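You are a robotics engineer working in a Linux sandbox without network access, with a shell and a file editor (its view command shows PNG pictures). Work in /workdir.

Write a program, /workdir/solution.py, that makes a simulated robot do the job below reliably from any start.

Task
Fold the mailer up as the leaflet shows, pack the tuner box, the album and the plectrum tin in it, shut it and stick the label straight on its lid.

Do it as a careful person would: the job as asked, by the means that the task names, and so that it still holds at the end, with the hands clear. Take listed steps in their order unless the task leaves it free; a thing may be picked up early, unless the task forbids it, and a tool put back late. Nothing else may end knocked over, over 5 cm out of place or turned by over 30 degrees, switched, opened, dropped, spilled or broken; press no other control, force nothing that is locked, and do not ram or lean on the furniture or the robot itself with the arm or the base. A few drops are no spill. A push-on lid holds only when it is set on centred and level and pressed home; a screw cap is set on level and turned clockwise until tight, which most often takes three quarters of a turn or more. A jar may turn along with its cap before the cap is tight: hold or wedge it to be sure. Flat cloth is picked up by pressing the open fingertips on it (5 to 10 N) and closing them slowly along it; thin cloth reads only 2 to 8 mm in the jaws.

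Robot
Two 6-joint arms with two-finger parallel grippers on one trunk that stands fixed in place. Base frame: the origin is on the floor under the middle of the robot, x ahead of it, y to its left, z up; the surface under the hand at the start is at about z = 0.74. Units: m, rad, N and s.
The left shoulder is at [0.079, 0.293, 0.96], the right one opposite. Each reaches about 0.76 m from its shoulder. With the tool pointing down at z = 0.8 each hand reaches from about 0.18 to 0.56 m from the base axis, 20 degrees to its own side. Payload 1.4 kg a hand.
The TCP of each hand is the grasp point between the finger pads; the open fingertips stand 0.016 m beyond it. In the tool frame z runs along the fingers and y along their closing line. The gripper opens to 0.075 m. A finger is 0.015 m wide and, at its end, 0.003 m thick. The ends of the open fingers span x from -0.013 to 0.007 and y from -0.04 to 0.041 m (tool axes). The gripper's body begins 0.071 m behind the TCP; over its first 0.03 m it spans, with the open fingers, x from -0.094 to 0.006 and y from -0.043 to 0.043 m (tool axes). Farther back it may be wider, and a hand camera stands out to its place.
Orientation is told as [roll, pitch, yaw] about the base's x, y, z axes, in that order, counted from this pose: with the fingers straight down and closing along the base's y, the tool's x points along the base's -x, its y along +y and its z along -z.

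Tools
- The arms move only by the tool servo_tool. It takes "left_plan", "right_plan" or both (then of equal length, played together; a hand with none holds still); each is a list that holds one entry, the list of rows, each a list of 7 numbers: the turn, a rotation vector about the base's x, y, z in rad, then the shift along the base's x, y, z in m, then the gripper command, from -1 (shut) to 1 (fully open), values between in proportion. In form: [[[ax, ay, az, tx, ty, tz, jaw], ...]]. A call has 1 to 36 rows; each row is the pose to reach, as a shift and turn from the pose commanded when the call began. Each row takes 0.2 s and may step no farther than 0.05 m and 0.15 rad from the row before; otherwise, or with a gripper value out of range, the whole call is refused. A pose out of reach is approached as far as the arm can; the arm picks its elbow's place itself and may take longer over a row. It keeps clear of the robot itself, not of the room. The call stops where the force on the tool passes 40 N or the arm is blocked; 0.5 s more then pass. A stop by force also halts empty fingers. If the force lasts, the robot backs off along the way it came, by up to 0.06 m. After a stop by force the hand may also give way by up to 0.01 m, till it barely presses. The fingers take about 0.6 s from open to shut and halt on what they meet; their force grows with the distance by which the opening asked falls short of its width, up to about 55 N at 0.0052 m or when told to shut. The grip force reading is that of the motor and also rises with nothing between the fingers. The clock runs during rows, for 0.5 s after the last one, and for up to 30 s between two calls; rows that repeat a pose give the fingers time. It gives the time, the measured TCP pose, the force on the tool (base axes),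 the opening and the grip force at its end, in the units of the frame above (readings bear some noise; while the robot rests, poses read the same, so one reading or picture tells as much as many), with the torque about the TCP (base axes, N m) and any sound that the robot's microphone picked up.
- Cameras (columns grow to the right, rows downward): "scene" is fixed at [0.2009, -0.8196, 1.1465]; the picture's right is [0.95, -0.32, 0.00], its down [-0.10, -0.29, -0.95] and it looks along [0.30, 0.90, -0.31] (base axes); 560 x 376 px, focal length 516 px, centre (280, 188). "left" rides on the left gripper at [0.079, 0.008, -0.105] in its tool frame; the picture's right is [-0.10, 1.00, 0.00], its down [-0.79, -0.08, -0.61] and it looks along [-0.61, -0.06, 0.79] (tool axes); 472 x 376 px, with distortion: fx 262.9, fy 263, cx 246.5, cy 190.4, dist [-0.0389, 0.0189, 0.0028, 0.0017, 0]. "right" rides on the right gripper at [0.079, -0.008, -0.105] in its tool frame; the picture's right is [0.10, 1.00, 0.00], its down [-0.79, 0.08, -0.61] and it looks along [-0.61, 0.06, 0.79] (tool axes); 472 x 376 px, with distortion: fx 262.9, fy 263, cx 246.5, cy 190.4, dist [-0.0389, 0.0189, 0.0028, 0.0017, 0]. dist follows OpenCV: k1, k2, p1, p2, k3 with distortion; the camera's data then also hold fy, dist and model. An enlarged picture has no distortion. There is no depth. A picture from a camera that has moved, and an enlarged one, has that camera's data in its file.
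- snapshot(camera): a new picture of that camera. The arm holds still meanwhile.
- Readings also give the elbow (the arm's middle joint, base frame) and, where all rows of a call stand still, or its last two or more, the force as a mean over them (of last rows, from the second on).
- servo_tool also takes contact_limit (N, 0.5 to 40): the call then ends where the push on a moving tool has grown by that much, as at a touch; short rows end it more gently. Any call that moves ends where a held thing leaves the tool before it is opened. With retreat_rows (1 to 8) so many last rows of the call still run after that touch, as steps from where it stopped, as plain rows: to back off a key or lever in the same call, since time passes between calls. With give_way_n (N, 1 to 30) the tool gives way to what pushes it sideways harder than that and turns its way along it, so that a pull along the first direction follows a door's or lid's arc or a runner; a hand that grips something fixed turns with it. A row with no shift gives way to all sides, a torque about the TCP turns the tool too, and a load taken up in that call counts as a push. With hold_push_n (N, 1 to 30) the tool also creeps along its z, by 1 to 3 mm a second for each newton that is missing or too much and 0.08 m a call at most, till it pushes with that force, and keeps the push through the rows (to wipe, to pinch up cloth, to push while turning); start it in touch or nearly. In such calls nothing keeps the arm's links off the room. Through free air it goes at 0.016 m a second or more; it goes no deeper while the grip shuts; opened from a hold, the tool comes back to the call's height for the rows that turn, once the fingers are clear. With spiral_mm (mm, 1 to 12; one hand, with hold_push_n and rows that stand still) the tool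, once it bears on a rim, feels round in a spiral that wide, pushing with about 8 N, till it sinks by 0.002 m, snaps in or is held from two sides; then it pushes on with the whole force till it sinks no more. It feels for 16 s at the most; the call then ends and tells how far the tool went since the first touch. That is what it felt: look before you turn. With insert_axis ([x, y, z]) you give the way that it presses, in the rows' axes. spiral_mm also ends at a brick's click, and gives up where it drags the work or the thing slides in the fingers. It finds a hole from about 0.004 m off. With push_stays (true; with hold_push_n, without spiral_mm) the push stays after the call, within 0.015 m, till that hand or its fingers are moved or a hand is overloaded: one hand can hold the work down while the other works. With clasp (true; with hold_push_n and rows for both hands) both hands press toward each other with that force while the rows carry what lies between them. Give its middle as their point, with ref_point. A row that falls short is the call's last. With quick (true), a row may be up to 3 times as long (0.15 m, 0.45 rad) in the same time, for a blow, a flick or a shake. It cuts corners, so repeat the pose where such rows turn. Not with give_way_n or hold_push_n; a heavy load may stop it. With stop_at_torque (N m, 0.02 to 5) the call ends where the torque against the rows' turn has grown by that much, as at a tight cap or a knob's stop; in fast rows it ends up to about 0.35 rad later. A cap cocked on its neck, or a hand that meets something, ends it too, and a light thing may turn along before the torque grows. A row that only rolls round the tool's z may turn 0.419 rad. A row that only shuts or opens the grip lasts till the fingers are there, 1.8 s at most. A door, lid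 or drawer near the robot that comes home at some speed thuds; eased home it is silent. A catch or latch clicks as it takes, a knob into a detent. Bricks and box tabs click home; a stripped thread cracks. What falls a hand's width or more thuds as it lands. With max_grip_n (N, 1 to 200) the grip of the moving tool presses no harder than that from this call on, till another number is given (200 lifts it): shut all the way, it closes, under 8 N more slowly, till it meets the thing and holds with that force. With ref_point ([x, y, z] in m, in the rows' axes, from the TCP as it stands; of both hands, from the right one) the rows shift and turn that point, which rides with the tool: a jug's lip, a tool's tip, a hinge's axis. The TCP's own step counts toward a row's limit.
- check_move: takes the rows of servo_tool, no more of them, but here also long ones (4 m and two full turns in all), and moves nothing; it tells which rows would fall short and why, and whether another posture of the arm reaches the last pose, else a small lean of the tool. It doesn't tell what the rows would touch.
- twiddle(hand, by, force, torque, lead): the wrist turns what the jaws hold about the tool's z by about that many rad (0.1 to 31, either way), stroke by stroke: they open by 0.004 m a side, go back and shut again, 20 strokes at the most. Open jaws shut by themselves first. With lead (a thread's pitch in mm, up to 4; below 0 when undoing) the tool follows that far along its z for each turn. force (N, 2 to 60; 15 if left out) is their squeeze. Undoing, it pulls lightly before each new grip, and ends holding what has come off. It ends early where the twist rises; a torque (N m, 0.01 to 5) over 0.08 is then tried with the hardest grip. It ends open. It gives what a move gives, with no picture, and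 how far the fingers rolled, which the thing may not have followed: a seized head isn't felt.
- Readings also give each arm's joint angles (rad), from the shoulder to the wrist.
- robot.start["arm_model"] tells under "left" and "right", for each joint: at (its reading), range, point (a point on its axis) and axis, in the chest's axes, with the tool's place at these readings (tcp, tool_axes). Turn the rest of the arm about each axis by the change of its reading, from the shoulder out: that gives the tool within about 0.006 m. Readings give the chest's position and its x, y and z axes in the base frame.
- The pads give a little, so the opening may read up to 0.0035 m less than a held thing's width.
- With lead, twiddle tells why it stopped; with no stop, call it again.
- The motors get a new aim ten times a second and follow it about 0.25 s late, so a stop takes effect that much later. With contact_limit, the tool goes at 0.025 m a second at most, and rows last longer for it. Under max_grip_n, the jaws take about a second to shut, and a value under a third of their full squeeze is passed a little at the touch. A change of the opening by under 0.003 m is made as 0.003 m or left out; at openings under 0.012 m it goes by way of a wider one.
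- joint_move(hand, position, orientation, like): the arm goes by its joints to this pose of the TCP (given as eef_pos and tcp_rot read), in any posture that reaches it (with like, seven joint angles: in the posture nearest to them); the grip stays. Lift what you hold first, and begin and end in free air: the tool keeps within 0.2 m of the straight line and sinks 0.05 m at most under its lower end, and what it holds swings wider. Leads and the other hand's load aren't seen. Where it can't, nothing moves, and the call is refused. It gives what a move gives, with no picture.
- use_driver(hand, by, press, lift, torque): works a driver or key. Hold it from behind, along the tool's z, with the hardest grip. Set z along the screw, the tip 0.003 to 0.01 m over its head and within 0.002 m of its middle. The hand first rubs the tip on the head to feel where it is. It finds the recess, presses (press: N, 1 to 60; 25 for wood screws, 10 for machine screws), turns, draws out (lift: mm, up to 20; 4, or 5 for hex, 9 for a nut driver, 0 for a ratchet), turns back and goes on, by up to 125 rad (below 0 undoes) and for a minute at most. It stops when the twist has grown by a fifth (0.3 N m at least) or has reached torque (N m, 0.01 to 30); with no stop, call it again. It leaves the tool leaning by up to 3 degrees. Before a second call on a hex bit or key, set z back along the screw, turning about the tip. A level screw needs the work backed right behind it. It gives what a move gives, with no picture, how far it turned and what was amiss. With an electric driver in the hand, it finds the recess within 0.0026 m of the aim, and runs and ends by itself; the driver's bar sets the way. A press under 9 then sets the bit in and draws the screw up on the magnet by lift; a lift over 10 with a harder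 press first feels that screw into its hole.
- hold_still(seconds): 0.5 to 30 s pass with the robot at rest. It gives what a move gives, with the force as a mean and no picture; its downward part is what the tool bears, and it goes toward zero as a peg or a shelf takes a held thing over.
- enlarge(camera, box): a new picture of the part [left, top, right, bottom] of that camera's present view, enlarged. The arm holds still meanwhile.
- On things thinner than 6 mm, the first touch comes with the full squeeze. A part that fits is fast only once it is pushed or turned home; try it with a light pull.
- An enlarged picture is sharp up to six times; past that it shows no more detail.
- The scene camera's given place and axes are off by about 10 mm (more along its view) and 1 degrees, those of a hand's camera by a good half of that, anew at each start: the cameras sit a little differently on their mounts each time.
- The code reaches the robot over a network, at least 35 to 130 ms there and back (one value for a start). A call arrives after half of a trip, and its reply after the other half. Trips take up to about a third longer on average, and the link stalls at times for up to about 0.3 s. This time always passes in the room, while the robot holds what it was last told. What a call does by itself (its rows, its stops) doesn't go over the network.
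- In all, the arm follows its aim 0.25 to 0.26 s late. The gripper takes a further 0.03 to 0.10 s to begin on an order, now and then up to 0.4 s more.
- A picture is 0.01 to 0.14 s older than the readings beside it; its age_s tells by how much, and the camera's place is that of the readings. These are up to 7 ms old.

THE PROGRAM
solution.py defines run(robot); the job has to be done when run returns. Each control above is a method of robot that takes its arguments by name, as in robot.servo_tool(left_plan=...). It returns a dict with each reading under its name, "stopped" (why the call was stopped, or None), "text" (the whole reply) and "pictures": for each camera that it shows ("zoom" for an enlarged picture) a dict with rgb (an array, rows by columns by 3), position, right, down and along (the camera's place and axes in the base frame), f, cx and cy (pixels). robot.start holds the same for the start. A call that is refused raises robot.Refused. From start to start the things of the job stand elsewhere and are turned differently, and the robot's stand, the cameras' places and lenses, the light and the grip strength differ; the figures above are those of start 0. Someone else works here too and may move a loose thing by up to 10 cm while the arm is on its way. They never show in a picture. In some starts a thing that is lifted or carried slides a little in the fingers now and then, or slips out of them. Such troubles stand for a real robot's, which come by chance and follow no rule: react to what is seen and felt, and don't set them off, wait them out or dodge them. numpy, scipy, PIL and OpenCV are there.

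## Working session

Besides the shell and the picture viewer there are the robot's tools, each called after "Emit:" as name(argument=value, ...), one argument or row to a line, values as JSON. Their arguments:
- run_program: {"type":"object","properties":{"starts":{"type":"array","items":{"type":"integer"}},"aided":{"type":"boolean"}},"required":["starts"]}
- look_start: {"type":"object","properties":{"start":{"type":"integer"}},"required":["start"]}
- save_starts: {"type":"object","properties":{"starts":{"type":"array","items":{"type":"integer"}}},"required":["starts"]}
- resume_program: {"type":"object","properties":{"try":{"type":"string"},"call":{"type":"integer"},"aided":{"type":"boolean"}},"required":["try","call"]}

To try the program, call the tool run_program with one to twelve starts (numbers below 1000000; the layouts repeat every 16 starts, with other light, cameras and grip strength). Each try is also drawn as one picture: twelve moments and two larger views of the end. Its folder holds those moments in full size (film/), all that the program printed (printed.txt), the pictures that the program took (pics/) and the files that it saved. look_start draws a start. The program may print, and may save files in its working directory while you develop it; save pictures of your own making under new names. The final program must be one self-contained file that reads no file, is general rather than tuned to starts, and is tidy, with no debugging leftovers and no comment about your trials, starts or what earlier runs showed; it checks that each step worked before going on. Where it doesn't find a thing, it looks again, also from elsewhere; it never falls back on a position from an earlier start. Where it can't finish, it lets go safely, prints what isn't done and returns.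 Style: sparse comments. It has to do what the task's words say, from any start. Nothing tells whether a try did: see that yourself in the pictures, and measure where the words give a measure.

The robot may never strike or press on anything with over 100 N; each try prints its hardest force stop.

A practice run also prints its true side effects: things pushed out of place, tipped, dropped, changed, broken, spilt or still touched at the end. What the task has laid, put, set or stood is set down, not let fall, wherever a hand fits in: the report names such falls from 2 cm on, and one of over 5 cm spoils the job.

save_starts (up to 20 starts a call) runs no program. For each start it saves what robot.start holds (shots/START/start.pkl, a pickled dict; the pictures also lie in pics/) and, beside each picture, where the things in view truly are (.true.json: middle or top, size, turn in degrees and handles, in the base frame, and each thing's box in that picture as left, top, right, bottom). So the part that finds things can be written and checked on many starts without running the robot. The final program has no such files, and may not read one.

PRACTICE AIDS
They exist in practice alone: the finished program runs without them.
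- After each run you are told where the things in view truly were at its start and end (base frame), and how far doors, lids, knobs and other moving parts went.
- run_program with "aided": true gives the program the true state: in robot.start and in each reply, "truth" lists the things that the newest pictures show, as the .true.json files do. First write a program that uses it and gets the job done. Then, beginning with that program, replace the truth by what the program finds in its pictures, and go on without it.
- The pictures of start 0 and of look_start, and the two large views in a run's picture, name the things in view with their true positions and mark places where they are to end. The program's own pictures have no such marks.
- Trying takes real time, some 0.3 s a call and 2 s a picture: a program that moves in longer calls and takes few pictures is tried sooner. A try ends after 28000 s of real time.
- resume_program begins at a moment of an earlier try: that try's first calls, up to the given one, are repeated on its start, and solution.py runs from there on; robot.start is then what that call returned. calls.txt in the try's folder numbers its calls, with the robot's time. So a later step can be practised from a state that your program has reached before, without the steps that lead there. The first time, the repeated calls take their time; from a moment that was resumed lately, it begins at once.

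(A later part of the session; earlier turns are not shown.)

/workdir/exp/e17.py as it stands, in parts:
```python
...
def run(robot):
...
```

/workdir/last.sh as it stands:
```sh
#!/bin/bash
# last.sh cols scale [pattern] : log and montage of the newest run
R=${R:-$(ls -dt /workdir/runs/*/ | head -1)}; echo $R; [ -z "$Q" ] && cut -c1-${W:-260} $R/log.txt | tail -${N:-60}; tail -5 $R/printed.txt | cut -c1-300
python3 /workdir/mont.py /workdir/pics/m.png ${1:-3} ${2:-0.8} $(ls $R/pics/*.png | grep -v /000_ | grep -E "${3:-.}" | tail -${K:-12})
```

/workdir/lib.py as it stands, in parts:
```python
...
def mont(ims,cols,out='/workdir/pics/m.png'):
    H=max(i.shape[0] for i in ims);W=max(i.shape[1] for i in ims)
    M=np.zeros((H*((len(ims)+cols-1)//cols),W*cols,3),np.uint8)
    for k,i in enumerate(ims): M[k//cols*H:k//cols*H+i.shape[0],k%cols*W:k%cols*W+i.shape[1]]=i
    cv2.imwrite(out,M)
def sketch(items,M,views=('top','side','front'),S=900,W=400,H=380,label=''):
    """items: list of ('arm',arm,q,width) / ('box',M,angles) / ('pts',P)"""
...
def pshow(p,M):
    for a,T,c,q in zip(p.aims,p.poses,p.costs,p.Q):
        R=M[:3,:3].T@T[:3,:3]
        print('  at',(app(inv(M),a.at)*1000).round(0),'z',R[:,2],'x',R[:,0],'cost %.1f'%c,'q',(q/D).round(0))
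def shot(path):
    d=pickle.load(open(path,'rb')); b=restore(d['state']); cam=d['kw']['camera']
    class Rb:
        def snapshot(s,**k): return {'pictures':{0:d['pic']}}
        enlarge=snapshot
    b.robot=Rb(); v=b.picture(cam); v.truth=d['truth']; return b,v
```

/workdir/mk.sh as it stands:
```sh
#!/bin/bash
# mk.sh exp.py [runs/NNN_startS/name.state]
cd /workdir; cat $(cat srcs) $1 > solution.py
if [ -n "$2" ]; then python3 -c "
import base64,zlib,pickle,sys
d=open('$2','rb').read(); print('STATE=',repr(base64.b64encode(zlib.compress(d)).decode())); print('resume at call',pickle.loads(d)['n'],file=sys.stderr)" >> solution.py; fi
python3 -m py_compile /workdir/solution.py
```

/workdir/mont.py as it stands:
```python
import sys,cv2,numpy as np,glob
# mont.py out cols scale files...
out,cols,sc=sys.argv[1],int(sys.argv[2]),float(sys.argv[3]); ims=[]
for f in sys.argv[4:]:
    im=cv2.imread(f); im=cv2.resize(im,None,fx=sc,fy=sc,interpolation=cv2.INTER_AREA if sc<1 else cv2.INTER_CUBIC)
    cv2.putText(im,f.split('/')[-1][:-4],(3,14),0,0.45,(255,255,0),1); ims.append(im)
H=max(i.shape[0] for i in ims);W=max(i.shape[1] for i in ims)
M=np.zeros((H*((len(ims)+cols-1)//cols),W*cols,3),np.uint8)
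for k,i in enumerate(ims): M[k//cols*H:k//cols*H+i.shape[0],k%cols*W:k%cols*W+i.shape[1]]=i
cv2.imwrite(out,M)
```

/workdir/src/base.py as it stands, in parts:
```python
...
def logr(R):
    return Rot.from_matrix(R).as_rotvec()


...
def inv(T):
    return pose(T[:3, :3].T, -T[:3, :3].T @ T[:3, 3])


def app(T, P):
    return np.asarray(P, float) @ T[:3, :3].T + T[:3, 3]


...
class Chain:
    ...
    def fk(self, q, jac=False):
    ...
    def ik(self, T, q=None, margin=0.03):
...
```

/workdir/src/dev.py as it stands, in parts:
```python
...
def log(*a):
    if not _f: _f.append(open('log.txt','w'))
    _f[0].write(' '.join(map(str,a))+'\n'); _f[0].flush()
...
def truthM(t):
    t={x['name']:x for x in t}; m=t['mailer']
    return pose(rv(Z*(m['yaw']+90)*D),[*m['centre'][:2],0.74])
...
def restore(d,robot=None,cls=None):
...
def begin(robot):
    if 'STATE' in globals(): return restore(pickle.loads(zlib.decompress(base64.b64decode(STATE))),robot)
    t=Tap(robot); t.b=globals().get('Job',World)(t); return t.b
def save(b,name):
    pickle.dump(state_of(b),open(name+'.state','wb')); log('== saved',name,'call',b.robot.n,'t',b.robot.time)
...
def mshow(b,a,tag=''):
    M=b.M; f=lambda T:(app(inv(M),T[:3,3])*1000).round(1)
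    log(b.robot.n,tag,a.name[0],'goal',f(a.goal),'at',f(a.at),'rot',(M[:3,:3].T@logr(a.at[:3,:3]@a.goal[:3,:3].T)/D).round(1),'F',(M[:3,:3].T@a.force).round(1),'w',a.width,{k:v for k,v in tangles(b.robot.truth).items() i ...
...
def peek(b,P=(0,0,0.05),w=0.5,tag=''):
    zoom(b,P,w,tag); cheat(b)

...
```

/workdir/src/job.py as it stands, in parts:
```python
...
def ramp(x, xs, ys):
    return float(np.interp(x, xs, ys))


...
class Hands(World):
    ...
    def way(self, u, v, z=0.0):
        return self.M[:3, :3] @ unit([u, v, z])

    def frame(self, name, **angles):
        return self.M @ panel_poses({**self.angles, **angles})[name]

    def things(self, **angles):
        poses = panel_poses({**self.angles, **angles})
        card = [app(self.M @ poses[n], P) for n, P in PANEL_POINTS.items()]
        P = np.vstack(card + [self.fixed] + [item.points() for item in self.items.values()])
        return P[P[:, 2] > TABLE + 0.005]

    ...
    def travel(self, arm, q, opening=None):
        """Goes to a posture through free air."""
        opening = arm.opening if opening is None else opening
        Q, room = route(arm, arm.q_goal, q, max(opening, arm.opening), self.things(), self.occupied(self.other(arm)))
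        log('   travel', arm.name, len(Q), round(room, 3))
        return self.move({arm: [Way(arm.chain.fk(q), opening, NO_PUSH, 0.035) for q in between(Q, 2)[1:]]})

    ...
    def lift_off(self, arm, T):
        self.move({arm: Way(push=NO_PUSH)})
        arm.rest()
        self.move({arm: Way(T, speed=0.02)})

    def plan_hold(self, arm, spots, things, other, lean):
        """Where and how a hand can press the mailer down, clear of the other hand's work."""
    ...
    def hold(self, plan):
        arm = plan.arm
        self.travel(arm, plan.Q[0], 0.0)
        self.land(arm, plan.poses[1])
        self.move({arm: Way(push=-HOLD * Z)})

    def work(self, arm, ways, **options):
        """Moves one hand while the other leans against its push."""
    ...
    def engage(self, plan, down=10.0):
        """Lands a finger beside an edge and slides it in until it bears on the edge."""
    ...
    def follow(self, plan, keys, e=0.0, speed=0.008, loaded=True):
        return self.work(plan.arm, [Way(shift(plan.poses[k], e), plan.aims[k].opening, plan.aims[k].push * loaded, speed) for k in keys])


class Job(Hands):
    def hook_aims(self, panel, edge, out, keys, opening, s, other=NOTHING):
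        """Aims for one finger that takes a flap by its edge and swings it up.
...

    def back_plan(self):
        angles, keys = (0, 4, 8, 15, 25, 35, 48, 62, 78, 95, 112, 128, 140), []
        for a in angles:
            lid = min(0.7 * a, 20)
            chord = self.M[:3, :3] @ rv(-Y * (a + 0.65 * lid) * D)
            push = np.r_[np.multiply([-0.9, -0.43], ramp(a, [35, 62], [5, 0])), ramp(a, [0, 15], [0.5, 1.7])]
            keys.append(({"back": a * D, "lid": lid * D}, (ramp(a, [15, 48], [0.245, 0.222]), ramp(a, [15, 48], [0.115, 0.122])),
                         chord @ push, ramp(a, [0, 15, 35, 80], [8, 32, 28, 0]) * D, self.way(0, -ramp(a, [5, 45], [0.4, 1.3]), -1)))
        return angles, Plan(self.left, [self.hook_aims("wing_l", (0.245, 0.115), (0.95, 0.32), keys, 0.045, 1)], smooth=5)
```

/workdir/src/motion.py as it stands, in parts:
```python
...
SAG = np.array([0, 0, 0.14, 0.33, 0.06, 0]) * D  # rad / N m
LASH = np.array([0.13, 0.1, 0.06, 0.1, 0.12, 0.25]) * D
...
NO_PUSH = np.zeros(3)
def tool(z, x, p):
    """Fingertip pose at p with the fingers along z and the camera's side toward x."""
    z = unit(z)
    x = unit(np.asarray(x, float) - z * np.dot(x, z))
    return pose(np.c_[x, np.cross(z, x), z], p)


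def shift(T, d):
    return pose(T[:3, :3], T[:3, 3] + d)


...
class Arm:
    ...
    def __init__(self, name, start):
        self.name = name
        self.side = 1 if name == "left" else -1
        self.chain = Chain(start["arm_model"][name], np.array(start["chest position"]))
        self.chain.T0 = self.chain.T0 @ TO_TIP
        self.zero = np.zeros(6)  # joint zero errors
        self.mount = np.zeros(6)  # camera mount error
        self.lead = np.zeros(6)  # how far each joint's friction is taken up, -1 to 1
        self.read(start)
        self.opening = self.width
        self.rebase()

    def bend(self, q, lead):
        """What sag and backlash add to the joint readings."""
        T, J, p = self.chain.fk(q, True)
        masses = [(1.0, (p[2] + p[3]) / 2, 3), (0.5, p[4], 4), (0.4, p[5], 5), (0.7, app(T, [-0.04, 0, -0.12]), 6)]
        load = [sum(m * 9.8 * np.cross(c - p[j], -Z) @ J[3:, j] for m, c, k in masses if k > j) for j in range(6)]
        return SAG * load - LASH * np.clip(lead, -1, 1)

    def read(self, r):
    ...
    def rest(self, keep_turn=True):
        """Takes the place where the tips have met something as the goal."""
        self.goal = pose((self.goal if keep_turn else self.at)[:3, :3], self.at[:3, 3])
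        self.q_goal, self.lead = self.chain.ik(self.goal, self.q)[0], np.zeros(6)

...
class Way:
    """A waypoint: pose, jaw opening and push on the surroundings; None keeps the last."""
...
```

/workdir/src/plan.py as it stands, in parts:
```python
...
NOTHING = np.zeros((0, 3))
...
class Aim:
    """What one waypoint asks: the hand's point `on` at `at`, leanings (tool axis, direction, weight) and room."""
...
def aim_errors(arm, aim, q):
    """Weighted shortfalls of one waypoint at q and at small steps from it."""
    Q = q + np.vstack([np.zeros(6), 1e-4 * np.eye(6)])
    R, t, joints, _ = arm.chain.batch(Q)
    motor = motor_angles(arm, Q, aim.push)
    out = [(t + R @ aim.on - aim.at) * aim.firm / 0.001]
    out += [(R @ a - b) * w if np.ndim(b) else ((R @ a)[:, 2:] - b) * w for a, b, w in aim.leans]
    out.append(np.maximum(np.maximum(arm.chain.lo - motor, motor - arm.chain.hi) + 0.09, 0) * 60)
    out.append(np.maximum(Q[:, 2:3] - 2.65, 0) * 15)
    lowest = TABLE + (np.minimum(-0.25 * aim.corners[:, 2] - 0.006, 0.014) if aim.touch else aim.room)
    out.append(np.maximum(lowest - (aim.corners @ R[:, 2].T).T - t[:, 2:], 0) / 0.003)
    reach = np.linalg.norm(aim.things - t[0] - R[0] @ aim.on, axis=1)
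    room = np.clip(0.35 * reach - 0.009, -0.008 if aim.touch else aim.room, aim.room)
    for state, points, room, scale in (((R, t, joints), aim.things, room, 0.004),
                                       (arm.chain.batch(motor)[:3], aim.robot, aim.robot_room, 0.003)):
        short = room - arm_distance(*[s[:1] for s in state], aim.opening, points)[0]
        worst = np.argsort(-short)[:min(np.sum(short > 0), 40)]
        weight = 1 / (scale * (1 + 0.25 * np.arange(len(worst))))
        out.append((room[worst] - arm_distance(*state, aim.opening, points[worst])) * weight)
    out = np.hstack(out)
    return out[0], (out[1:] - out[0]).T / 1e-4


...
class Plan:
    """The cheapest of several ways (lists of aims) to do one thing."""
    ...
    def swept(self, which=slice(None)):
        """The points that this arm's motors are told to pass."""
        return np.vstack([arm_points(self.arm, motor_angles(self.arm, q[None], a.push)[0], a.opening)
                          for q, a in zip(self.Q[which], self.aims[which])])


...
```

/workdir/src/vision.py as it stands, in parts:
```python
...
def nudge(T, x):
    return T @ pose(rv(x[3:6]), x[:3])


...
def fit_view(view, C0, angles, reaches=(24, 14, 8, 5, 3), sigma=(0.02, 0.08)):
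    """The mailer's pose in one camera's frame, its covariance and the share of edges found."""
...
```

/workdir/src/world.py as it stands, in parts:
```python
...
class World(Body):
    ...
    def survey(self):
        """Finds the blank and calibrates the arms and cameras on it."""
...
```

```bash
cd /workdir && K=6 W=200 ./last.sh 3 0.7 left
```

```text
/workdir/runs/025_start3/
42 seen 0.56 at [214.5 111.1  20.7] err [-18.3   2.1  -5.7] rot [ 0.1  1.4 -0.4] F [-3.3  0.2 -0.9] q [ 15.4  79.4  23.3  69.3  61.  -52.2]
44 seen 0.51 at [213.3 112.2  17.8] err [-12.    1.8  -0.1] rot [-0.1  0.4 -0.8] F [-1.3  0.8 -0.6] q [ 15.4  79.   24.7  68.6  61.4 -52.2]
46 seen 0.17 at [160.8 114.5  63.5] err [-5.8 17.4 22.8] rot [3.8 3.4 3.1] F [ 4.  -1.1  0.1] q [ 16.7  51.2  68.7  49.   61.7 -49.8]
   travel right 10 0.062
   travel left 7 0.094
51 above 0.73 at [119.1  40.1  23.5] err [-11.4   7.5  -1. ] rot [0.3 0.7 0.6] F [-0.4  0.8  0.9] q [32.1 80.1 20.3 79.6 90.1 14.5]
57 land 0.74 at [112.2  43.3  -4. ] err [-10.8   6.1   1.3] rot [0.4 0.9 0.6] F [ 2.1 -1.6  7.5] q [32.  81.5 24.1 76.5 89.8 15. ]
59 (0, 0, -10) 0.75 at [ 98.8  50.2 -12. ] err [1.2 0.5 7.6] rot [-0.5 -0.2  0.6] F [ 2.4 -1.8 10.4] q [32.2 76.6 36.2 71.  89.9 15.1]
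61 (0, 0, -20) 0.73 at [105.5  46.2  -8.2] err [-3.   2.4  6.3] rot [0.1 0.7 0.6] F [ 2.6 -1.5 20.4] q [32.2 75.  38.1 68.5 89.9 15.2]
63 (-6, 0, -20) 0.74 at [101.3  44.5  -8.2] err [2.3 3.6 7.2] rot [ 0.1 -0.1  0.8] F [ 5.2 -0.4 19.6] q [32.4 75.  38.2 68.9 89.3 15.2]
65 (6, 0, -20) 0.75 at [107.7  49.1  -8. ] err [-5.3 -0.3  6.2] rot [-0.   1.   0.3] F [-9.3  2.9 17.7] q [31.9 75.1 37.9 68.6 90.3 15.2]
67 (0, 6, -20) 0.72 at [106.3  50.3  -8.9] err [-3.6 -1.7  6.6] rot [-0.3  0.5  0.4] F [ 0.4 -6.3 20.4] q [31.8 75.2 38.  68.8 90.2 15. ]
69 (0, -6, -20) 0.75 at [104.7  42.4  -7.8] err [-2.1  6.6  5.7] rot [0.6 0.7 0.6] F [ 1.1  5.6 19.4] q [32.5 75.4 37.1 68.9 89.5 15.4]
72 above 0.05 at [124.4  36.9  37.7] err [23.4 -7.2 -7.3] rot [-0.4  2.  -0.1] F [-2.2  1.5  0.9] q [32.  78.3 20.5 79.4 89.8 14.7]
   travel left 9 0.145
74 above 0.82 at [85.7 11.8 -6. ] err [-3.5 12.7  2.5] rot [ 0.7 -0.   0.2] F [ 2.4  4.6 15.9] q [ 38.2  81.9  23.7  78.5  81.9 -33.2]
  !! call 77 stopped: stopped in row 1 (left hand): the arm was blocked (hand on something outside); the commanded pose is now the measured one
79 land 0.37 at [ 67.6 -28.4   1.8] err [ -0.6 -46.8 -10.5] rot [  3.9   4.9 -11.3] F [-4.7  2.5 -2.3] q [ 40.7  90.7   3.7  87.   75.2 -33.2]
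81 (0, 0, -10) 0.85 at [ 59.8 -16.7 -12.8] err [ 3.4  3.2 11.1] rot [-0.8 -0.9 -0.4] F [ 2.  -1.9 20.7] q [ 41.1  92.5   3.8  86.8  75.1 -32.7]
83 (0, 0, -20) 0.23 at [ 55.9 -13.7 -19.1] err [-18.4 -41.8   0.7] rot [ 2.7 -5.  -9.9] F [-1.8  2.7 30.4] q [ 41.1  93.3   3.8  87.1  75.1 -32.6]
  !! call 84 stopped: stopped in row 2 (left hand): the arm was blocked (hand on something outside); the commanded pose is now the measured one
85 (-6, 0, -20) 0.81 at [ 61.8 -17.7  -8.3] err [0.8 4.6 4.9] rot [-0.1 -0.4 -0.6] F [-2.3  1.3  5.6] q [ 41.   91.9   3.8  86.8  74.9 -32.5]
87 (6, 0, -20) 0.82 at [ 69.5 -17.7  -8.4] err [-8.9  5.8  4.6] rot [ 0.3  0.9 -0.6] F [-5.9  1.1 22.2] q [ 40.6  91.6   4.2  85.4  75.5 -32.7]
89 (0, 6, -20) 0.85 at [ 64.8 -14.4 -11.8] err [-0.8  0.1 10.4] rot [-0.9 -0.8 -0.6] F [-0.3 -5.  22.4] q [ 40.7  92.3   3.8  86.4  75.5 -32.7]
91 (0, -6, -20) 0.85 at [ 68.2 -26.2  -4.5] err [-3.4 11.2  4.6] rot [ 0.8  0.4 -0.3] F [ 1.6  5.3 22.5] q [ 41.2  91.2   4.   84.9  74.8 -32.4]
94 above 0.82 at [ 66.6 -19.1  -6. ] err [-4.3  6.3  3. ] rot [ 0.4  0.3 -0.7] F [ 0.6 -4.2 13.1] q [ 40.8  91.5   3.8  86.1  75.  -32.8]
```

```bash
cd /workdir && cat > t.py <<'E'
exec(open('lib.py').read())
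b0=restore(pickle.load(open('runs/023_start3/survey.state','rb'))); a0=b0.left
data=[]
for f in sorted(glob.glob('runs/023_start3/shot*.pkl')+glob.glob('runs/025_start3/shot*.pkl')):
    d=pickle.load(open(f,'rb'))
    if d['kw']['camera']!='left': continue
    b,v=shot(f); a=b.left; qm=a.q_motor
    M=b0.G@truthM(d['truth']) if any(t['name']=='mailer' for t in d['truth']) else b0.M
    Tc=a.chain.fk(qm+a0.zero+a.bend(qm,a.lead))@nudge(v.on_hand,a0.mount)
    best=max([fit_view(v,inv(shift(Tc,e))@M,{}) for e in ([0,0,0],[-0.01,0.005,0],[0,0,0.008])],key=lambda r:r[2])
    C,cov,s=best
    if s<0.5: continue
    T=M@inv(C)@inv(nudge(v.on_hand,a0.mount)); A=Tc@inv(nudge(v.on_hand,a0.mount))
    print(f[5:8],f[-8:-4],round(s,2),(qm/D).round(0),'err',(T-A)[:3,3]*1000,logr(T[:3,:3]@A[:3,:3].T)/D,a.force,np.sqrt(np.diag(cov))[3:]/D)
    data.append((qm,a.lead.copy(),a.force.copy(),M,C,cov,v.on_hand))
pickle.dump(data,open('/tmp/d.pkl','wb'))
E
python3 t.py | cut -c1-200
```

```text
023 0007 0.77 [32. 41. 60. 82. 71. 11.] err [-0.92  1.47 -0.76] [-0.24  0.05  0.22] [-3.3  2.  -1.6] [0.34 0.28 0.12]
023 0021 0.82 [25. 31. 93. 45. 82. 21.] err [-0.89  0.43  1.37] [0.01 0.18 0.06] [-2.6  0.9 -1.5] [0.22 0.2  0.17]
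023 0023 0.83 [ 52.  31.  96.  30.  93. -35.] err [ 0.82 -0.26 -2.9 ] [ 0.18  0.05 -0.13] [ 0.9 -1.2  0.5] [0.47 0.4  0.52]
023 0025 0.75 [ 37.  24. 108.  11.  82. -77.] err [ 0.57 -2.15 -0.1 ] [ 0.32 -0.11 -0.14] [ 2.9 -2.5 -0.2] [0.43 0.3  0.32]
023 0027 0.86 [23. 41. 84. 39. 58. 17.] err [-1.34 -1.98  3.55] [0.38 0.27 0.06] [0.1 0.1 0.6] [0.36 0.23 0.2 ]
023 0029 0.74 [19. 28. 96. 63. 94. 82.] err [-0.57 -0.02 -1.75] [ 0.2 -1.2 -0.2] [-3.1  0.1 -0.6] [1.11 0.45 0.21]
023 0042 0.64 [ 15.  73.  32.  61.  59. -53.] err [-5.07 -1.21  0.57] [-0.29  0.19 -0.32] [ 1.5  0.3 -0.3] [0.13 0.2  0.21]
025 0042 0.57 [ 15.  79.  22.  68.  60. -53.] err [-18.45   1.91  -5.88] [ 0.04  1.34 -0.38] [-3.3  0.2 -0.9] [0.14 0.2  0.3 ]
025 0044 0.57 [ 15.  79.  23.  68.  60. -54.] err [-13.75   0.69  -0.96] [-0.27  0.28 -0.44] [-1.3  0.8 -0.6] [0.15 0.21 0.34]
025 0051 0.73 [32. 80. 18. 79. 89. 14.] err [-11.36   7.53  -1.01] [0.23 0.66 0.6 ] [-0.4  0.8  0.9] [0.25 0.37 0.19]
025 0057 0.74 [32. 81. 22. 76. 89. 14.] err [-10.88   5.66   2.45] [0.44 0.79 0.28] [ 2.1 -1.6  7.5] [0.3  0.53 0.22]
025 0059 0.75 [32. 76. 34. 70. 89. 14.] err [1.22 0.59 7.62] [-0.5  -0.2   0.63] [ 2.4 -1.8 10.4] [0.31 0.6  0.21]
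025 0061 0.74 [32. 75. 36. 68. 89. 14.] err [-3.02  2.39  6.3 ] [0.08 0.75 0.62] [ 2.6 -1.5 20.4] [0.31 0.59 0.22]
025 0063 0.75 [32. 75. 36. 68. 88. 14.] err [2.28 3.59 7.19] [ 0.14 -0.13  0.81] [ 5.2 -0.4 19.6] [0.27 0.58 0.2 ]
025 0065 0.75 [32. 75. 36. 68. 89. 14.] err [-5.29 -0.35  6.09] [-0.04  1.02  0.32] [-9.3  2.9 17.7] [0.29 0.56 0.2 ]
025 0067 0.73 [31. 75. 36. 68. 89. 14.] err [-3.55 -1.76  6.55] [-0.32  0.53  0.44] [ 0.4 -6.3 20.4] [0.3  0.59 0.21]
025 0069 0.75 [32. 75. 35. 68. 89. 14.] err [-2.11  6.53  5.73] [0.57 0.69 0.65] [ 1.1  5.6 19.4] [0.3  0.54 0.21]
025 0072 0.72 [31. 78. 19. 79. 89. 13.] err [-24.65  14.88 -13.56] [2.37 4.23 0.24] [-2.2  1.5  0.9] [0.23 0.38 0.19]
025 0074 0.83 [ 38.  82.  22.  78.  81. -35.] err [-5.23  6.69  0.39] [ 0.66  0.22 -1.15] [ 2.4  4.6 15.9] [0.37 0.23 0.22]
025 0079 0.89 [ 40.  90.   2.  86.  74. -34.] err [12.77 -7.16 19.5 ] [-2.89 -3.9  -0.25] [-4.7  2.5 -2.3] [0.49 0.49 0.79]
025 0081 0.84 [ 41.  92.   2.  86.  74. -34.] err [ 3.44  3.09 11.06] [-0.77 -0.9  -0.47] [ 2.  -1.9 20.7] [0.41 0.33 0.74]
025 0083 0.82 [ 41.  93.   2.  86.  74. -34.] err [ 5.91  0.53 15.98] [-1.37 -1.57 -0.48] [-1.8  2.7 30.4] [0.43 0.36 0.82]
025 0085 0.81 [ 41.  92.   2.  86.  74. -34.] err [0.73 4.48 4.83] [-0.11 -0.42 -0.65] [-2.3  1.3  5.6] [0.42 0.38 0.89]
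025 0087 0.84 [ 40.  91.   2.  85.  75. -34.] err [-8.96  5.72  4.67] [ 0.28  0.84 -0.65] [-5.9  1.1 22.2] [0.45 0.34 0.84]
025 0089 0.86 [ 40.  92.   2.  86.  74. -34.] err [-0.87  0.09 10.41] [-0.91 -0.79 -0.58] [-0.3 -5.  22.4] [0.42 0.34 0.78]
025 0091 0.85 [ 41.  91.   2.  84.  74. -33.] err [-3.46 11.15  4.62] [ 0.8   0.4  -0.29] [ 1.6  5.3 22.5] [0.42 0.36 0.83]
025 0094 0.84 [ 40.  91.   2.  86.  74. -34.] err [-4.38  6.25  2.98] [ 0.36  0.26 -0.73] [ 0.6 -4.2 13.1] [0.43 0.36 1.02]
```

```bash
cd /workdir && cat > t.py <<'E'
exec(open('lib.py').read())
b0=restore(pickle.load(open('runs/023_start3/survey.state','rb'))); a=b0.left
data=pickle.load(open('/tmp/d.pkl','rb'))
groups=[data[11:17],data[20:]]
A=[];y=[]
for g in groups:
    rows=[];es=[]
    for qm,lead,F,M,C,cov,oh in g:
        T=M@inv(C)@inv(nudge(oh,a.mount)); P,J,_=a.chain.fk(qm+a.zero+a.bend(qm,lead),True)
        w=np.array([1,1,1,.2,.2,.2])
        es.append(np.r_[(T-P)[:3,3],logr(T[:3,:3]@P[:3,:3].T)]*w); rows.append(J*w[:,None]*(J[:3].T@F))
    es=np.array(es); rows=np.array(rows); A+=list(rows-rows.mean(0)); y+=list(es-es.mean(0))
A=np.vstack(A); y=np.concatenate(y)
c=np.linalg.lstsq(A[:,:5],y,rcond=None)[0]; print(c/D,np.std(y)*1000,np.std(y-A[:,:5]@c)*1000)
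# reach against elbow
for tilt in (0,15,30,45):
    out=[]
    for r in np.arange(0.36,0.62,0.02):
        q,e=a.chain.ik(tool([np.sin(tilt*D),0,-np.cos(tilt*D)],-X,[0.079+r,0.293,0.74])); out.append((round(r,2),round(q[2]/D) if e<1e-3 else None))
    print(tilt,out)
E
python3 t.py | cut -c1-250
```

```text
[ 0.14  0.11 -0.09  0.23  0.5 ] 2.747853361275541 2.2800100944188078
0 [(np.float64(0.36), 91), (np.float64(0.38), 83), (np.float64(0.4), 75), (np.float64(0.42), 66), (np.float64(0.44), 54), (np.float64(0.46), 38), (np.float64(0.48), None), (np.float64(0.5), None), (np.float64(0.52), None), (np.float64(0.54), None), (
15 [(np.float64(0.36), 112), (np.float64(0.38), 106), (np.float64(0.4), 100), (np.float64(0.42), 93), (np.float64(0.44), 86), (np.float64(0.46), 78), (np.float64(0.48), 69), (np.float64(0.5), 59), (np.float64(0.52), 45), (np.float64(0.54), 14), (np.f
30 [(np.float64(0.36), 131), (np.float64(0.38), 125), (np.float64(0.4), 120), (np.float64(0.42), 114), (np.float64(0.44), 108), (np.float64(0.46), 102), (np.float64(0.48), 96), (np.float64(0.5), 89), (np.float64(0.52), 81), (np.float64(0.54), 73), (n
45 [(np.float64(0.36), 146), (np.float64(0.38), 141), (np.float64(0.4), 136), (np.float64(0.42), 131), (np.float64(0.44), 126), (np.float64(0.46), 120), (np.float64(0.48), 115), (np.float64(0.5), 109), (np.float64(0.52), 103), (np.float64(0.54), 96),
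```

```bash
cd /workdir
python3 - <<'E'
s=open('src/plan.py').read()
s=s.replace("    out.append(np.maximum(Q[:, 2:3] - 2.65, 0) * 15)\n","    out.append(np.maximum(Q[:, 2:3] - 2.65, 0) * 15 + np.maximum(0.95 - np.minimum(Q, motor)[:, 2:3], 0) * 25)\n")
open('src/plan.py','w').write(s)
s=open('src/motion.py').read()
s=s.replace("LASH = ","FLEX = np.array([0.12, 0.1, 0.08, 0.25, 0.4, 0]) * D  # rad / N m under a push\nLASH = ",1)
s=s.replace("        return SAG * load - LASH * np.clip(lead, -1, 1)","        return SAG * load - LASH * np.clip(lead, -1, 1) - FLEX * (J[:3].T @ self.push)")
s=s.replace("""        self.read(start)
        self.opening""","""        self.push = NO_PUSH
        self.read(start)
        self.opening""")
open('src/motion.py','w').write(s)
s=open('src/job.py').read()
i=s.index('    def back_plan(self):')
s=s[:i]+'''    def push_aims(self, panel, keys, other=NOTHING):
        """Aims for shut fingers that push a flap from behind.

        A key is (hinge angles, place on the flap, the fingers' point, force, leanings)."""
        aims = []
        for angles, place, on, force, leans in keys:
            T = self.frame(panel, **angles)
            aims.append(Aim(app(T, place), on, leans, 0.0, force * T[:3, 2], self.things(**angles), other))
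        return aims

    def ear_hook_plan(self):
        angles, keys = (0, 4, 8, 15, 25, 35, 45), []
        for a in angles:
            push = self.frame("back", back=a * D)[:3, :3] @ [-7.4, -2.5, ramp(a, [0, 12], [1, 5])]
            keys.append(({"back": a * D}, (0.1268, 0.113), push, ramp(a, [0, 15], [8, 14]) * D, self.way(0, -0.4, -1)))
        return angles, Plan(self.left, [self.hook_aims("bear_l", (0.1268, 0.113), (1, 0.05), keys, 0.045, 1)], smooth=5)

    def wing_push_plan(self, angles, u, v, back):
        keys, a0 = [], self.angles["back"] / D
        leans = [(Z, self.way(-0.1, -0.9, -0.42), 6), (X, self.way(-1, 0.1, 0), 3)]
        on = (0, 0, -back)
        gap = 0.006 + 0.3 * back
        keys = [({}, (u, v + 0.06, -gap - 0.02), on, 0, leans), ({}, (u, v, -gap - 0.012), on, 0, leans)]
        for a in angles:
            load = ramp(a - a0, [0, 0.7 * a0], [0, 1])
            keys.append(({"back": a * D, "lid": self.angles["lid"] + load * 25 * D * (u - 0.13) / (u - 0.066)}, (u, v, -gap), on, load * 0.3 / (u - 0.066), leans))
        return Plan(self.left, [self.push_aims("wing_l", keys)], smooth=5)
'''
open('src/job.py','w').write(s)
E
cat > t.py <<'E'
exec(open('lib.py').read())
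b=restore(pickle.load(open('runs/023_start3/survey.state','rb'))); L,R=b.left,b.right; M=b.M
A,p=b.ear_hook_plan(); print(p.cost); pshow(p,M)
ims=sketch([('box',M,{'back':45*D}),('arm',L,p.Q[-1],0.045)],M,S=650,H=330)
b.angles['back']=22*D; b.angles['lid']=0
p1=b.wing_push_plan((25,35,50,65,80),0.215,0.145,0.025); print(p1.cost); pshow(p1,M)
b.angles['back']=0
h=b.plan_hold(R,[(-0.01,0.02)],b.things(back=80*D,lid=15*D),np.vstack([p.swept(),p1.swept()]),b.way(0.2,0.5,-1)); print(h.cost); pshow(h,M)
ims+=sketch([('box',M,{'back':22*D}),('arm',L,p1.Q[1],0),('arm',R,h.Q[1],0)],M,S=650,H=330)
b.angles['back']=40*D
p2=b.wing_push_plan((45,60,80,100,120,135,145),0.18,0.113,0.0); print(p2.cost); pshow(p2,M)
ims+=sketch([('box',M,{'back':145*D,'lid':11*D}),('arm',L,p2.Q[-1],0)],M,S=650,H=330)
mont(ims,3)
E
python3 t.py
```

```text
6.668877368641927
  at [132. 113.  30.] z [-0.1  -0.39 -0.92] x [-0.1   0.92 -0.38] cost 0.1 q [ 21.  49.  78.  50.  66. -64.]
  at [132. 113.   0.] z [-0.11 -0.37 -0.92] x [-0.1   0.93 -0.36] cost 0.1 q [ 22.  53.  78.  47.  67. -64.]
  at [127. 113.   0.] z [-0.12 -0.36 -0.93] x [-0.1   0.93 -0.35] cost 0.3 q [ 22.  53.  79.  47.  68. -64.]
  at [127. 113.   4.] z [-0.13 -0.37 -0.92] x [-0.11  0.93 -0.36] cost 0.4 q [ 22.  53.  77.  49.  67. -64.]
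  at [126. 113.   8.] z [-0.15 -0.38 -0.91] x [-0.12  0.92 -0.37] cost 0.6 q [ 21.  54.  75.  52.  66. -64.]
  at [125. 113.  16.] z [-0.18 -0.41 -0.9 ] x [-0.14  0.91 -0.39] cost 1.1 q [ 21.  54.  73.  55.  64. -65.]
  at [122. 113.  26.] z [-0.19 -0.4  -0.9 ] x [-0.14  0.92 -0.38] cost 1.0 q [ 21.  53.  73.  57.  64. -64.]
  at [117. 113.  35.] z [-0.19 -0.38 -0.91] x [-0.14  0.92 -0.36] cost 1.0 q [ 22.  51.  74.  58.  65. -64.]
  at [110. 113.  43.] z [-0.18 -0.34 -0.92] x [-0.13  0.94 -0.32] cost 1.2 q [ 23.  49.  75.  58.  68. -63.]
19.210240049124835
  at [217. 205.  25.] z [ 0.2  -0.77 -0.61] x [-0.95  0.   -0.31] cost 6.3 q [-2. 71. 55. 39. 39. -4.]
  at [214. 145.  32.] z [ 0.14 -0.82 -0.56] x [-0.94  0.06 -0.33] cost 4.2 q [ 4. 72. 55. 34. 36. -0.]
  at [206. 145.  55.] z [ 0.11 -0.87 -0.48] x [-0.96  0.03 -0.27] cost 2.5 q [ 3. 71. 55. 37. 30.  2.]
  at [187. 145.  90.] z [ 0.06 -0.9  -0.44] x [-0.99  0.02 -0.17] cost 1.2 q [ 3. 67. 56. 46. 27.  2.]
  at [158. 145. 120.] z [-0.   -0.9  -0.43] x [-1.    0.04 -0.07] cost 0.4 q [ 3. 61. 61. 53. 25. -0.]
  at [124. 145. 140.] z [-0.06 -0.9  -0.43] x [-1.    0.06  0.01] cost 0.1 q [ 3. 56. 68. 59. 25. -3.]
  at [ 86. 145. 150.] z [-0.13 -0.9  -0.42] x [-0.99  0.09  0.12] cost 0.2 q [ 3. 51. 76. 64. 25. -5.]
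2.448653824042368
  at [-14.  11.  51.] z [ 0.07  0.33 -0.94] x [ 0.35 -0.89 -0.29] cost 0.1 q [ 49.  29. 110.  24.  81. -59.]
  at [-10.  20.   3.] z [ 0.04  0.32 -0.95] x [ 0.37 -0.89 -0.28] cost 0.2 q [ 49.  38. 108.  18.  80. -60.]
39.31493589023855
  at [171. 173.  53.] z [ 0.07 -0.93 -0.36] x [-0.99 -0.12  0.12] cost 1.8 q [-4. 73. 57. 52. 21.  6.]
  at [166. 113.  60.] z [-0.01 -0.97 -0.24] x [-0.99 -0.02  0.11] cost 5.8 q [ 2. 75. 55. 46. 14. 10.]
  at [151. 113.  78.] z [-0.03 -0.97 -0.23] x [-0.99 -0.01  0.16] cost 14.3 q [ 2. 72. 59. 50. 13.  8.]
  at [124. 113. 100.] z [-0.06 -0.97 -0.23] x [-0.97  0.    0.24] cost 6.8 q [ 2. 66. 67. 55. 13.  6.]
  at [ 84. 113. 114.] z [-0.1  -0.93 -0.36] x [-0.99  0.06  0.13] cost 0.4 q [ 4. 54. 80. 54. 21. -1.]
  at [ 44. 113. 113.] z [-0.13 -0.91 -0.39] x [-0.99  0.11  0.09] cost 0.2 q [ 5. 47. 92. 51. 23. -5.]
  at [  8. 113.  99.] z [-0.16 -0.9  -0.4 ] x [-0.99  0.14  0.09] cost 0.3 q [  6.  44. 102.  46.  24.  -8.]
  at [-16. 113.  81.] z [-0.18 -0.9  -0.4 ] x [-0.98  0.16  0.08] cost 0.4 q [  6.  44. 107.  42.  24. -10.]
  at [-28. 113.  65.] z [-0.2  -0.89 -0.4 ] x [-0.98  0.18  0.08] cost 0.5 q [  7.  45. 110.  39.  24. -11.]
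```

```bash
cd /workdir && python3 - <<'E'
s=open('src/job.py').read()
i=s.index('    def wing_push_plan(self')
s=s[:i]+'''    def wing_push_plan(self, angles, u):
        a0, lid = self.angles["back"] / D, self.angles["lid"]

        def key(a, out, gap, load):
            back = ramp(a, [70, 110], [0.028, 0.004])
            leans = [(Z, self.way(ramp(a, [20, 90], [0.3, -0.1]), -0.9, -0.45), 6), (X, self.way(-1, 0.1, 0), 3)]
            return ({"back": a * D, "lid": lid + load * 25 * D * (u - 0.13) / (u - 0.066)},
                    (u, 0.112 + 1.1 * back + out, -0.006 - 0.3 * back - gap), (0, 0, -back), load * 0.3 / (u - 0.066), leans)
        keys = [key(a0, 0.055, 0.012, 0), key(a0, 0, 0.012, 0)] + [key(a, 0, 0, ramp(a - a0, [0, 0.7 * a0], [0, 1])) for a in angles]
        return Plan(self.left, [self.push_aims("wing_l", keys)], smooth=5)
'''
open('src/job.py','w').write(s)
E
cat > exp/e18.py <<'E'
def run(robot):
    b=begin(robot); L,R=b.left,b.right
    A,p=b.ear_hook_plan(); log(p.cost,np.round(p.costs))
    h=b.plan_hold(R,[(-0.01,0.02)],b.things(back=80*D,lid=15*D),p.swept(),b.way(0.2,0.5,-1)); log(h.cost)
    b.hold(h)
    e=b.engage(p); peek(b,(0.1,0.05,0.05))
    for k in range(3,9):
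        b.follow(p,[k],e,0.005); mshow(b,L,A[k-2])
    peek(b,(0.15,0.05,0.1))
    b.follow(p,[7,6],e,loaded=False); L.rest()
    b.work(L,[Way(shift(L.goal,b.way(0.3,1,1)*0.06),speed=0.015)]); peek(b,(0.15,0.05,0.1))
    save(b,'up')
    if b.angles['back']<0.2: return
    A=(28,40,55,70,80); p=b.wing_push_plan(A,0.2); log(p.cost,np.round(p.costs))
    b.travel(L,p.Q[0],0.0); b.follow(p,[1]); peek(b,(0.15,0.05,0.1))
    for k in range(2,7):
        b.follow(p,[k],speed=0.012); mshow(b,L,A[k-2])
    peek(b,(0.15,0.05,0.1))
    b.follow(p,[5,4,3],loaded=False); peek(b,(0.15,0.05,0.1))
    b.lift_off(R,h.poses[0])
    A=(50,65,80,100,120,135,145); p=b.wing_push_plan(A,0.185); log(p.cost,np.round(p.costs))
    h=b.plan_hold(R,[(-0.02,-0.15)],np.vstack([b.things(back=a*D,lid=15*D) for a in (100,120,140)]),p.swept(),b.way(0.2,0.6,-1)); log(h.cost)
    b.hold(h)
    for k in range(1,9):
        b.follow(p,[k],speed=0.012); mshow(b,L,A[k-2])
        if k in(5,8): peek(b,(0.05,0.05,0.1))
    save(b,'over')
    b.robot.hold_still(seconds=10)
    b.follow(p,range(7,2,-1),loaded=False,speed=0.015); peek(b,(0.05,0.05,0.1))
    save(b,'back')
E
./mk.sh exp/e18.py runs/023_start3/survey.state
```

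```text
resume at call 31
```

Emit:
resume_program(
  try="023_start3",
  call=31,
  aided=true,
)

```text
start 3: the program ran to its end; ended at 87 s after 28 calls; force stops 0; side effects: ml box is still touched; ml box left back ear is still touched; picture: runs/026_start3/film.png
truly, at the start (base frame, m): mailer middle [0.364, -0.008, 0.741], turned -90.0 degrees; tuner box middle [0.432, 0.293, 0.749], turned 22.0 degrees; mailer inside top [0.368, -0.008, 0.743], turned -90.0 degrees; album middle [0.573, 0.24, 0.748], turned 86.0 degrees; plectrum tin middle [0.256, 0.31, 0.748], turned -111.0 degrees; label middle [0.484, -0.266, 0.815], turned -97.0 degrees; mailer front wall middle [0.266, -0.007, 0.741], turned to 0.0 degrees (shut 90.0, open 0.0); mailer right front ear middle [0.266, -0.142, 0.741], turned to -0.0 degrees (shut 90.0, open 0.0); mailer left inner wall middle [0.365, 0.201, 0.741], turned to 0.0 degrees (shut 90.0, open 0.0); mailer right outer wall middle [0.362, -0.148, 0.741], turned to 0.0 degrees (shut 90.0, open 0.0); mailer left wall top middle [0.365, 0.167, 0.741], turned to 0.0 degrees (shut 90.0, open 0.0); mailer right wall top middle [0.362, -0.183, 0.741], turned to 0.0 degrees (shut 90.0, open 0.0); mailer left outer wall middle [0.365, 0.132, 0.741], turned to 0.0 degrees (shut 90.0, open 0.0); mailer left front ear middle [0.268, 0.128, 0.741], turned to -0.0 degrees (shut 90.0, open 0.0); mailer right inner wall middle [0.362, -0.217, 0.741], turned to 0.0 degrees (shut 90.0, open 0.0); mailer back wall middle [0.462, -0.009, 0.741], turned to -0.0 degrees (shut 90.0, open 0.0)
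truly, at the end (base frame, m): mailer middle [0.364, -0.008, 0.741], turned -90.0 degrees; tuner box middle [0.432, 0.293, 0.749], turned 22.0 degrees; mailer inside top [0.368, -0.008, 0.743], turned -90.0 degrees; album middle [0.573, 0.24, 0.748], turned 86.0 degrees; plectrum tin middle [0.256, 0.31, 0.748], turned -111.0 degrees; label middle [0.484, -0.266, 0.815], turned -97.0 degrees; mailer left back ear middle [0.459, 0.124, 0.758], turned to 23.1 degrees (shut 90.0, open 0.0); mailer left lid wing middle [0.559, 0.111, 0.763], turned to 0.0 degrees (shut 90.0, open 0.0); mailer front wall middle [0.266, -0.007, 0.741], turned to 0.0 degrees (shut 90.0, open 0.0); mailer back wall middle [0.461, -0.009, 0.747], turned to 9.7 degrees (shut 90.0, open 0.0); mailer left outer wall middle [0.364, 0.132, 0.741], turned to 0.0 degrees (shut 90.0, open 0.0); mailer left wall top middle [0.365, 0.167, 0.742], turned to -0.0 degrees (shut 90.0, open 0.0); mailer left inner wall middle [0.365, 0.201, 0.742], turned to -0.0 degrees (shut 90.0, open 0.0); mailer left front ear middle [0.268, 0.127, 0.742], turned to 0.0 degrees (shut 90.0, open 0.0); mailer lid middle [0.556, -0.009, 0.763], turned to -0.0 degrees (shut 90.0, open 0.0); mailer right outer wall middle [0.363, -0.148, 0.741], turned to 0.0 degrees (shut 90.0, open 0.0)
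truly, parts that move: mailer front wall turns from 90 (shut) to 0 (open) degrees: 0 at the start, 0 to 0 on the way, 0 at the end; mailer right front ear turns from 90 (shut) to 0 (open) degrees: -0 at the start, -0 to -0 on the way, 0 at the end; mailer left inner wall turns from 90 (shut) to 0 (open) degrees: 0 at the start, 0 to 0 on the way, -0 at the end; mailer right outer wall turns from 90 (shut) to 0 (open) degrees: 0 at the start, 0 to 0 on the way, 0 at the end; mailer left wall top turns from 90 (shut) to 0 (open) degrees: 0 at the start, 0 to 0 on the way, -0 at the end; mailer right wall top turns from 90 (shut) to 0 (open) degrees: 0 at the start, 0 to 0 on the way, -0 at the end; mailer left outer wall turns from 90 (shut) to 0 (open) degrees: 0 at the start, 0 to 0 on the way, 0 at the end; mailer left front ear turns from 90 (shut) to 0 (open) degrees: -0 at the start, -0 to -0 on the way, 0 at the end
```

```bash
cd /workdir && K=9 W=220 ./last.sh 3 0.7 zoom
```

```text
/workdir/runs/026_start3/
6.668877368641927 [0. 0. 0. 0. 1. 1. 1. 1. 1.]
2.448653824042368
   travel right 12 0.093
   travel left 11 0.085
   sight left 0.63 [ 0.7 -0.  -1.2]
  !! call 47 stopped: stopped in row 9 (left hand): the arm was blocked (hand on something outside); the commanded pose is now the measured one
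    49  {} ([0.364, -0.008, 0.741], -90.0, 0)
50 4 l goal [105.3 111.8   6.6] at [103.2 111.9   2.7] rot [0.3 0.6 0.1] F [ 5.1  4.9 -0.5] w 0.0457 {'bear_l': 1.4, 'back': 2.0}
51 8 l goal [105.1 111.8  11.4] at [102.4 111.1   8. ] rot [ 0.3  0.3 -0.5] F [ 5.8  4.  -0.7] w 0.0457 {'bear_l': 7.4, 'back': 5.2}
52 15 l goal [103.9 111.7  19.4] at [101.6 110.4  16.6] rot [ 0.2  0.1 -0.7] F [ 4.7  4.5 -1.8] w 0.0457 {'bear_l': 19.8, 'back': 9.7}
  !! call 53 left hand out of reach, approached as far as the arm can: row 1 (row 1: the arm would meet the other arm; short by 0.018 m and 0.035 rad)
53 25 l goal [101.8 111.1  17.2] at [101.8 111.1  17.2] rot [0. 0. 0.] F [ 6.1  3.6 -1.7] w 0.0457 {'bear_l': 22.4, 'back': 9.7}
  !! call 54 left hand out of reach, approached as far as the arm can: row 1 (row 1: the arm would meet the other arm; short by 0.017 m and 0.052 rad)
54 35 l goal [103.3 111.   18.2] at [103.3 111.   18.2] rot [0. 0. 0.] F [ 6.   3.3 -1.8] w 0.0457 {'bear_l': 22.6, 'back': 9.7}
  !! call 55 left hand out of reach, approached as far as the arm can: row 1 (row 1: the arm would meet the other arm; short by 0.02 m and 0.052 rad)
55 45 l goal [103.5 110.7  18.9] at [103.5 110.7  18.9] rot [0. 0. 0.] F [ 6.9  3.4 -0.4] w 0.0457 {'bear_l': 22.8, 'back': 9.7}
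    56  {'bear_l': 22.8, 'back': 9.7} ([0.364, -0.008, 0.741], -90.0, 0)
  !! call 57 left hand out of reach, approached as far as the arm can: row 1 (row 1: the arm would meet the other arm; short by 0.013 m and 0.035 rad)
  !! call 57 right hand out of reach, approached as far as the arm can: row 1 (row 1: the arm would meet the other arm; short by 0.003 m and 0.017 rad)
  !! call 58 left hand out of reach, approached as far as the arm can: row 1 (row 1: the arm would meet the other arm; short by 0.027 m and 0.035 rad)
  !! call 58 right hand out of reach, approached as far as the arm can: row 1 (row 1: the arm would meet the other arm; short by 0.005 m and 0.017 rad)
    59  {'bear_l': 23.1, 'back': 9.7} ([0.364, -0.008, 0.741], -90.0, 0)
== saved up call 59 t 86.9
```

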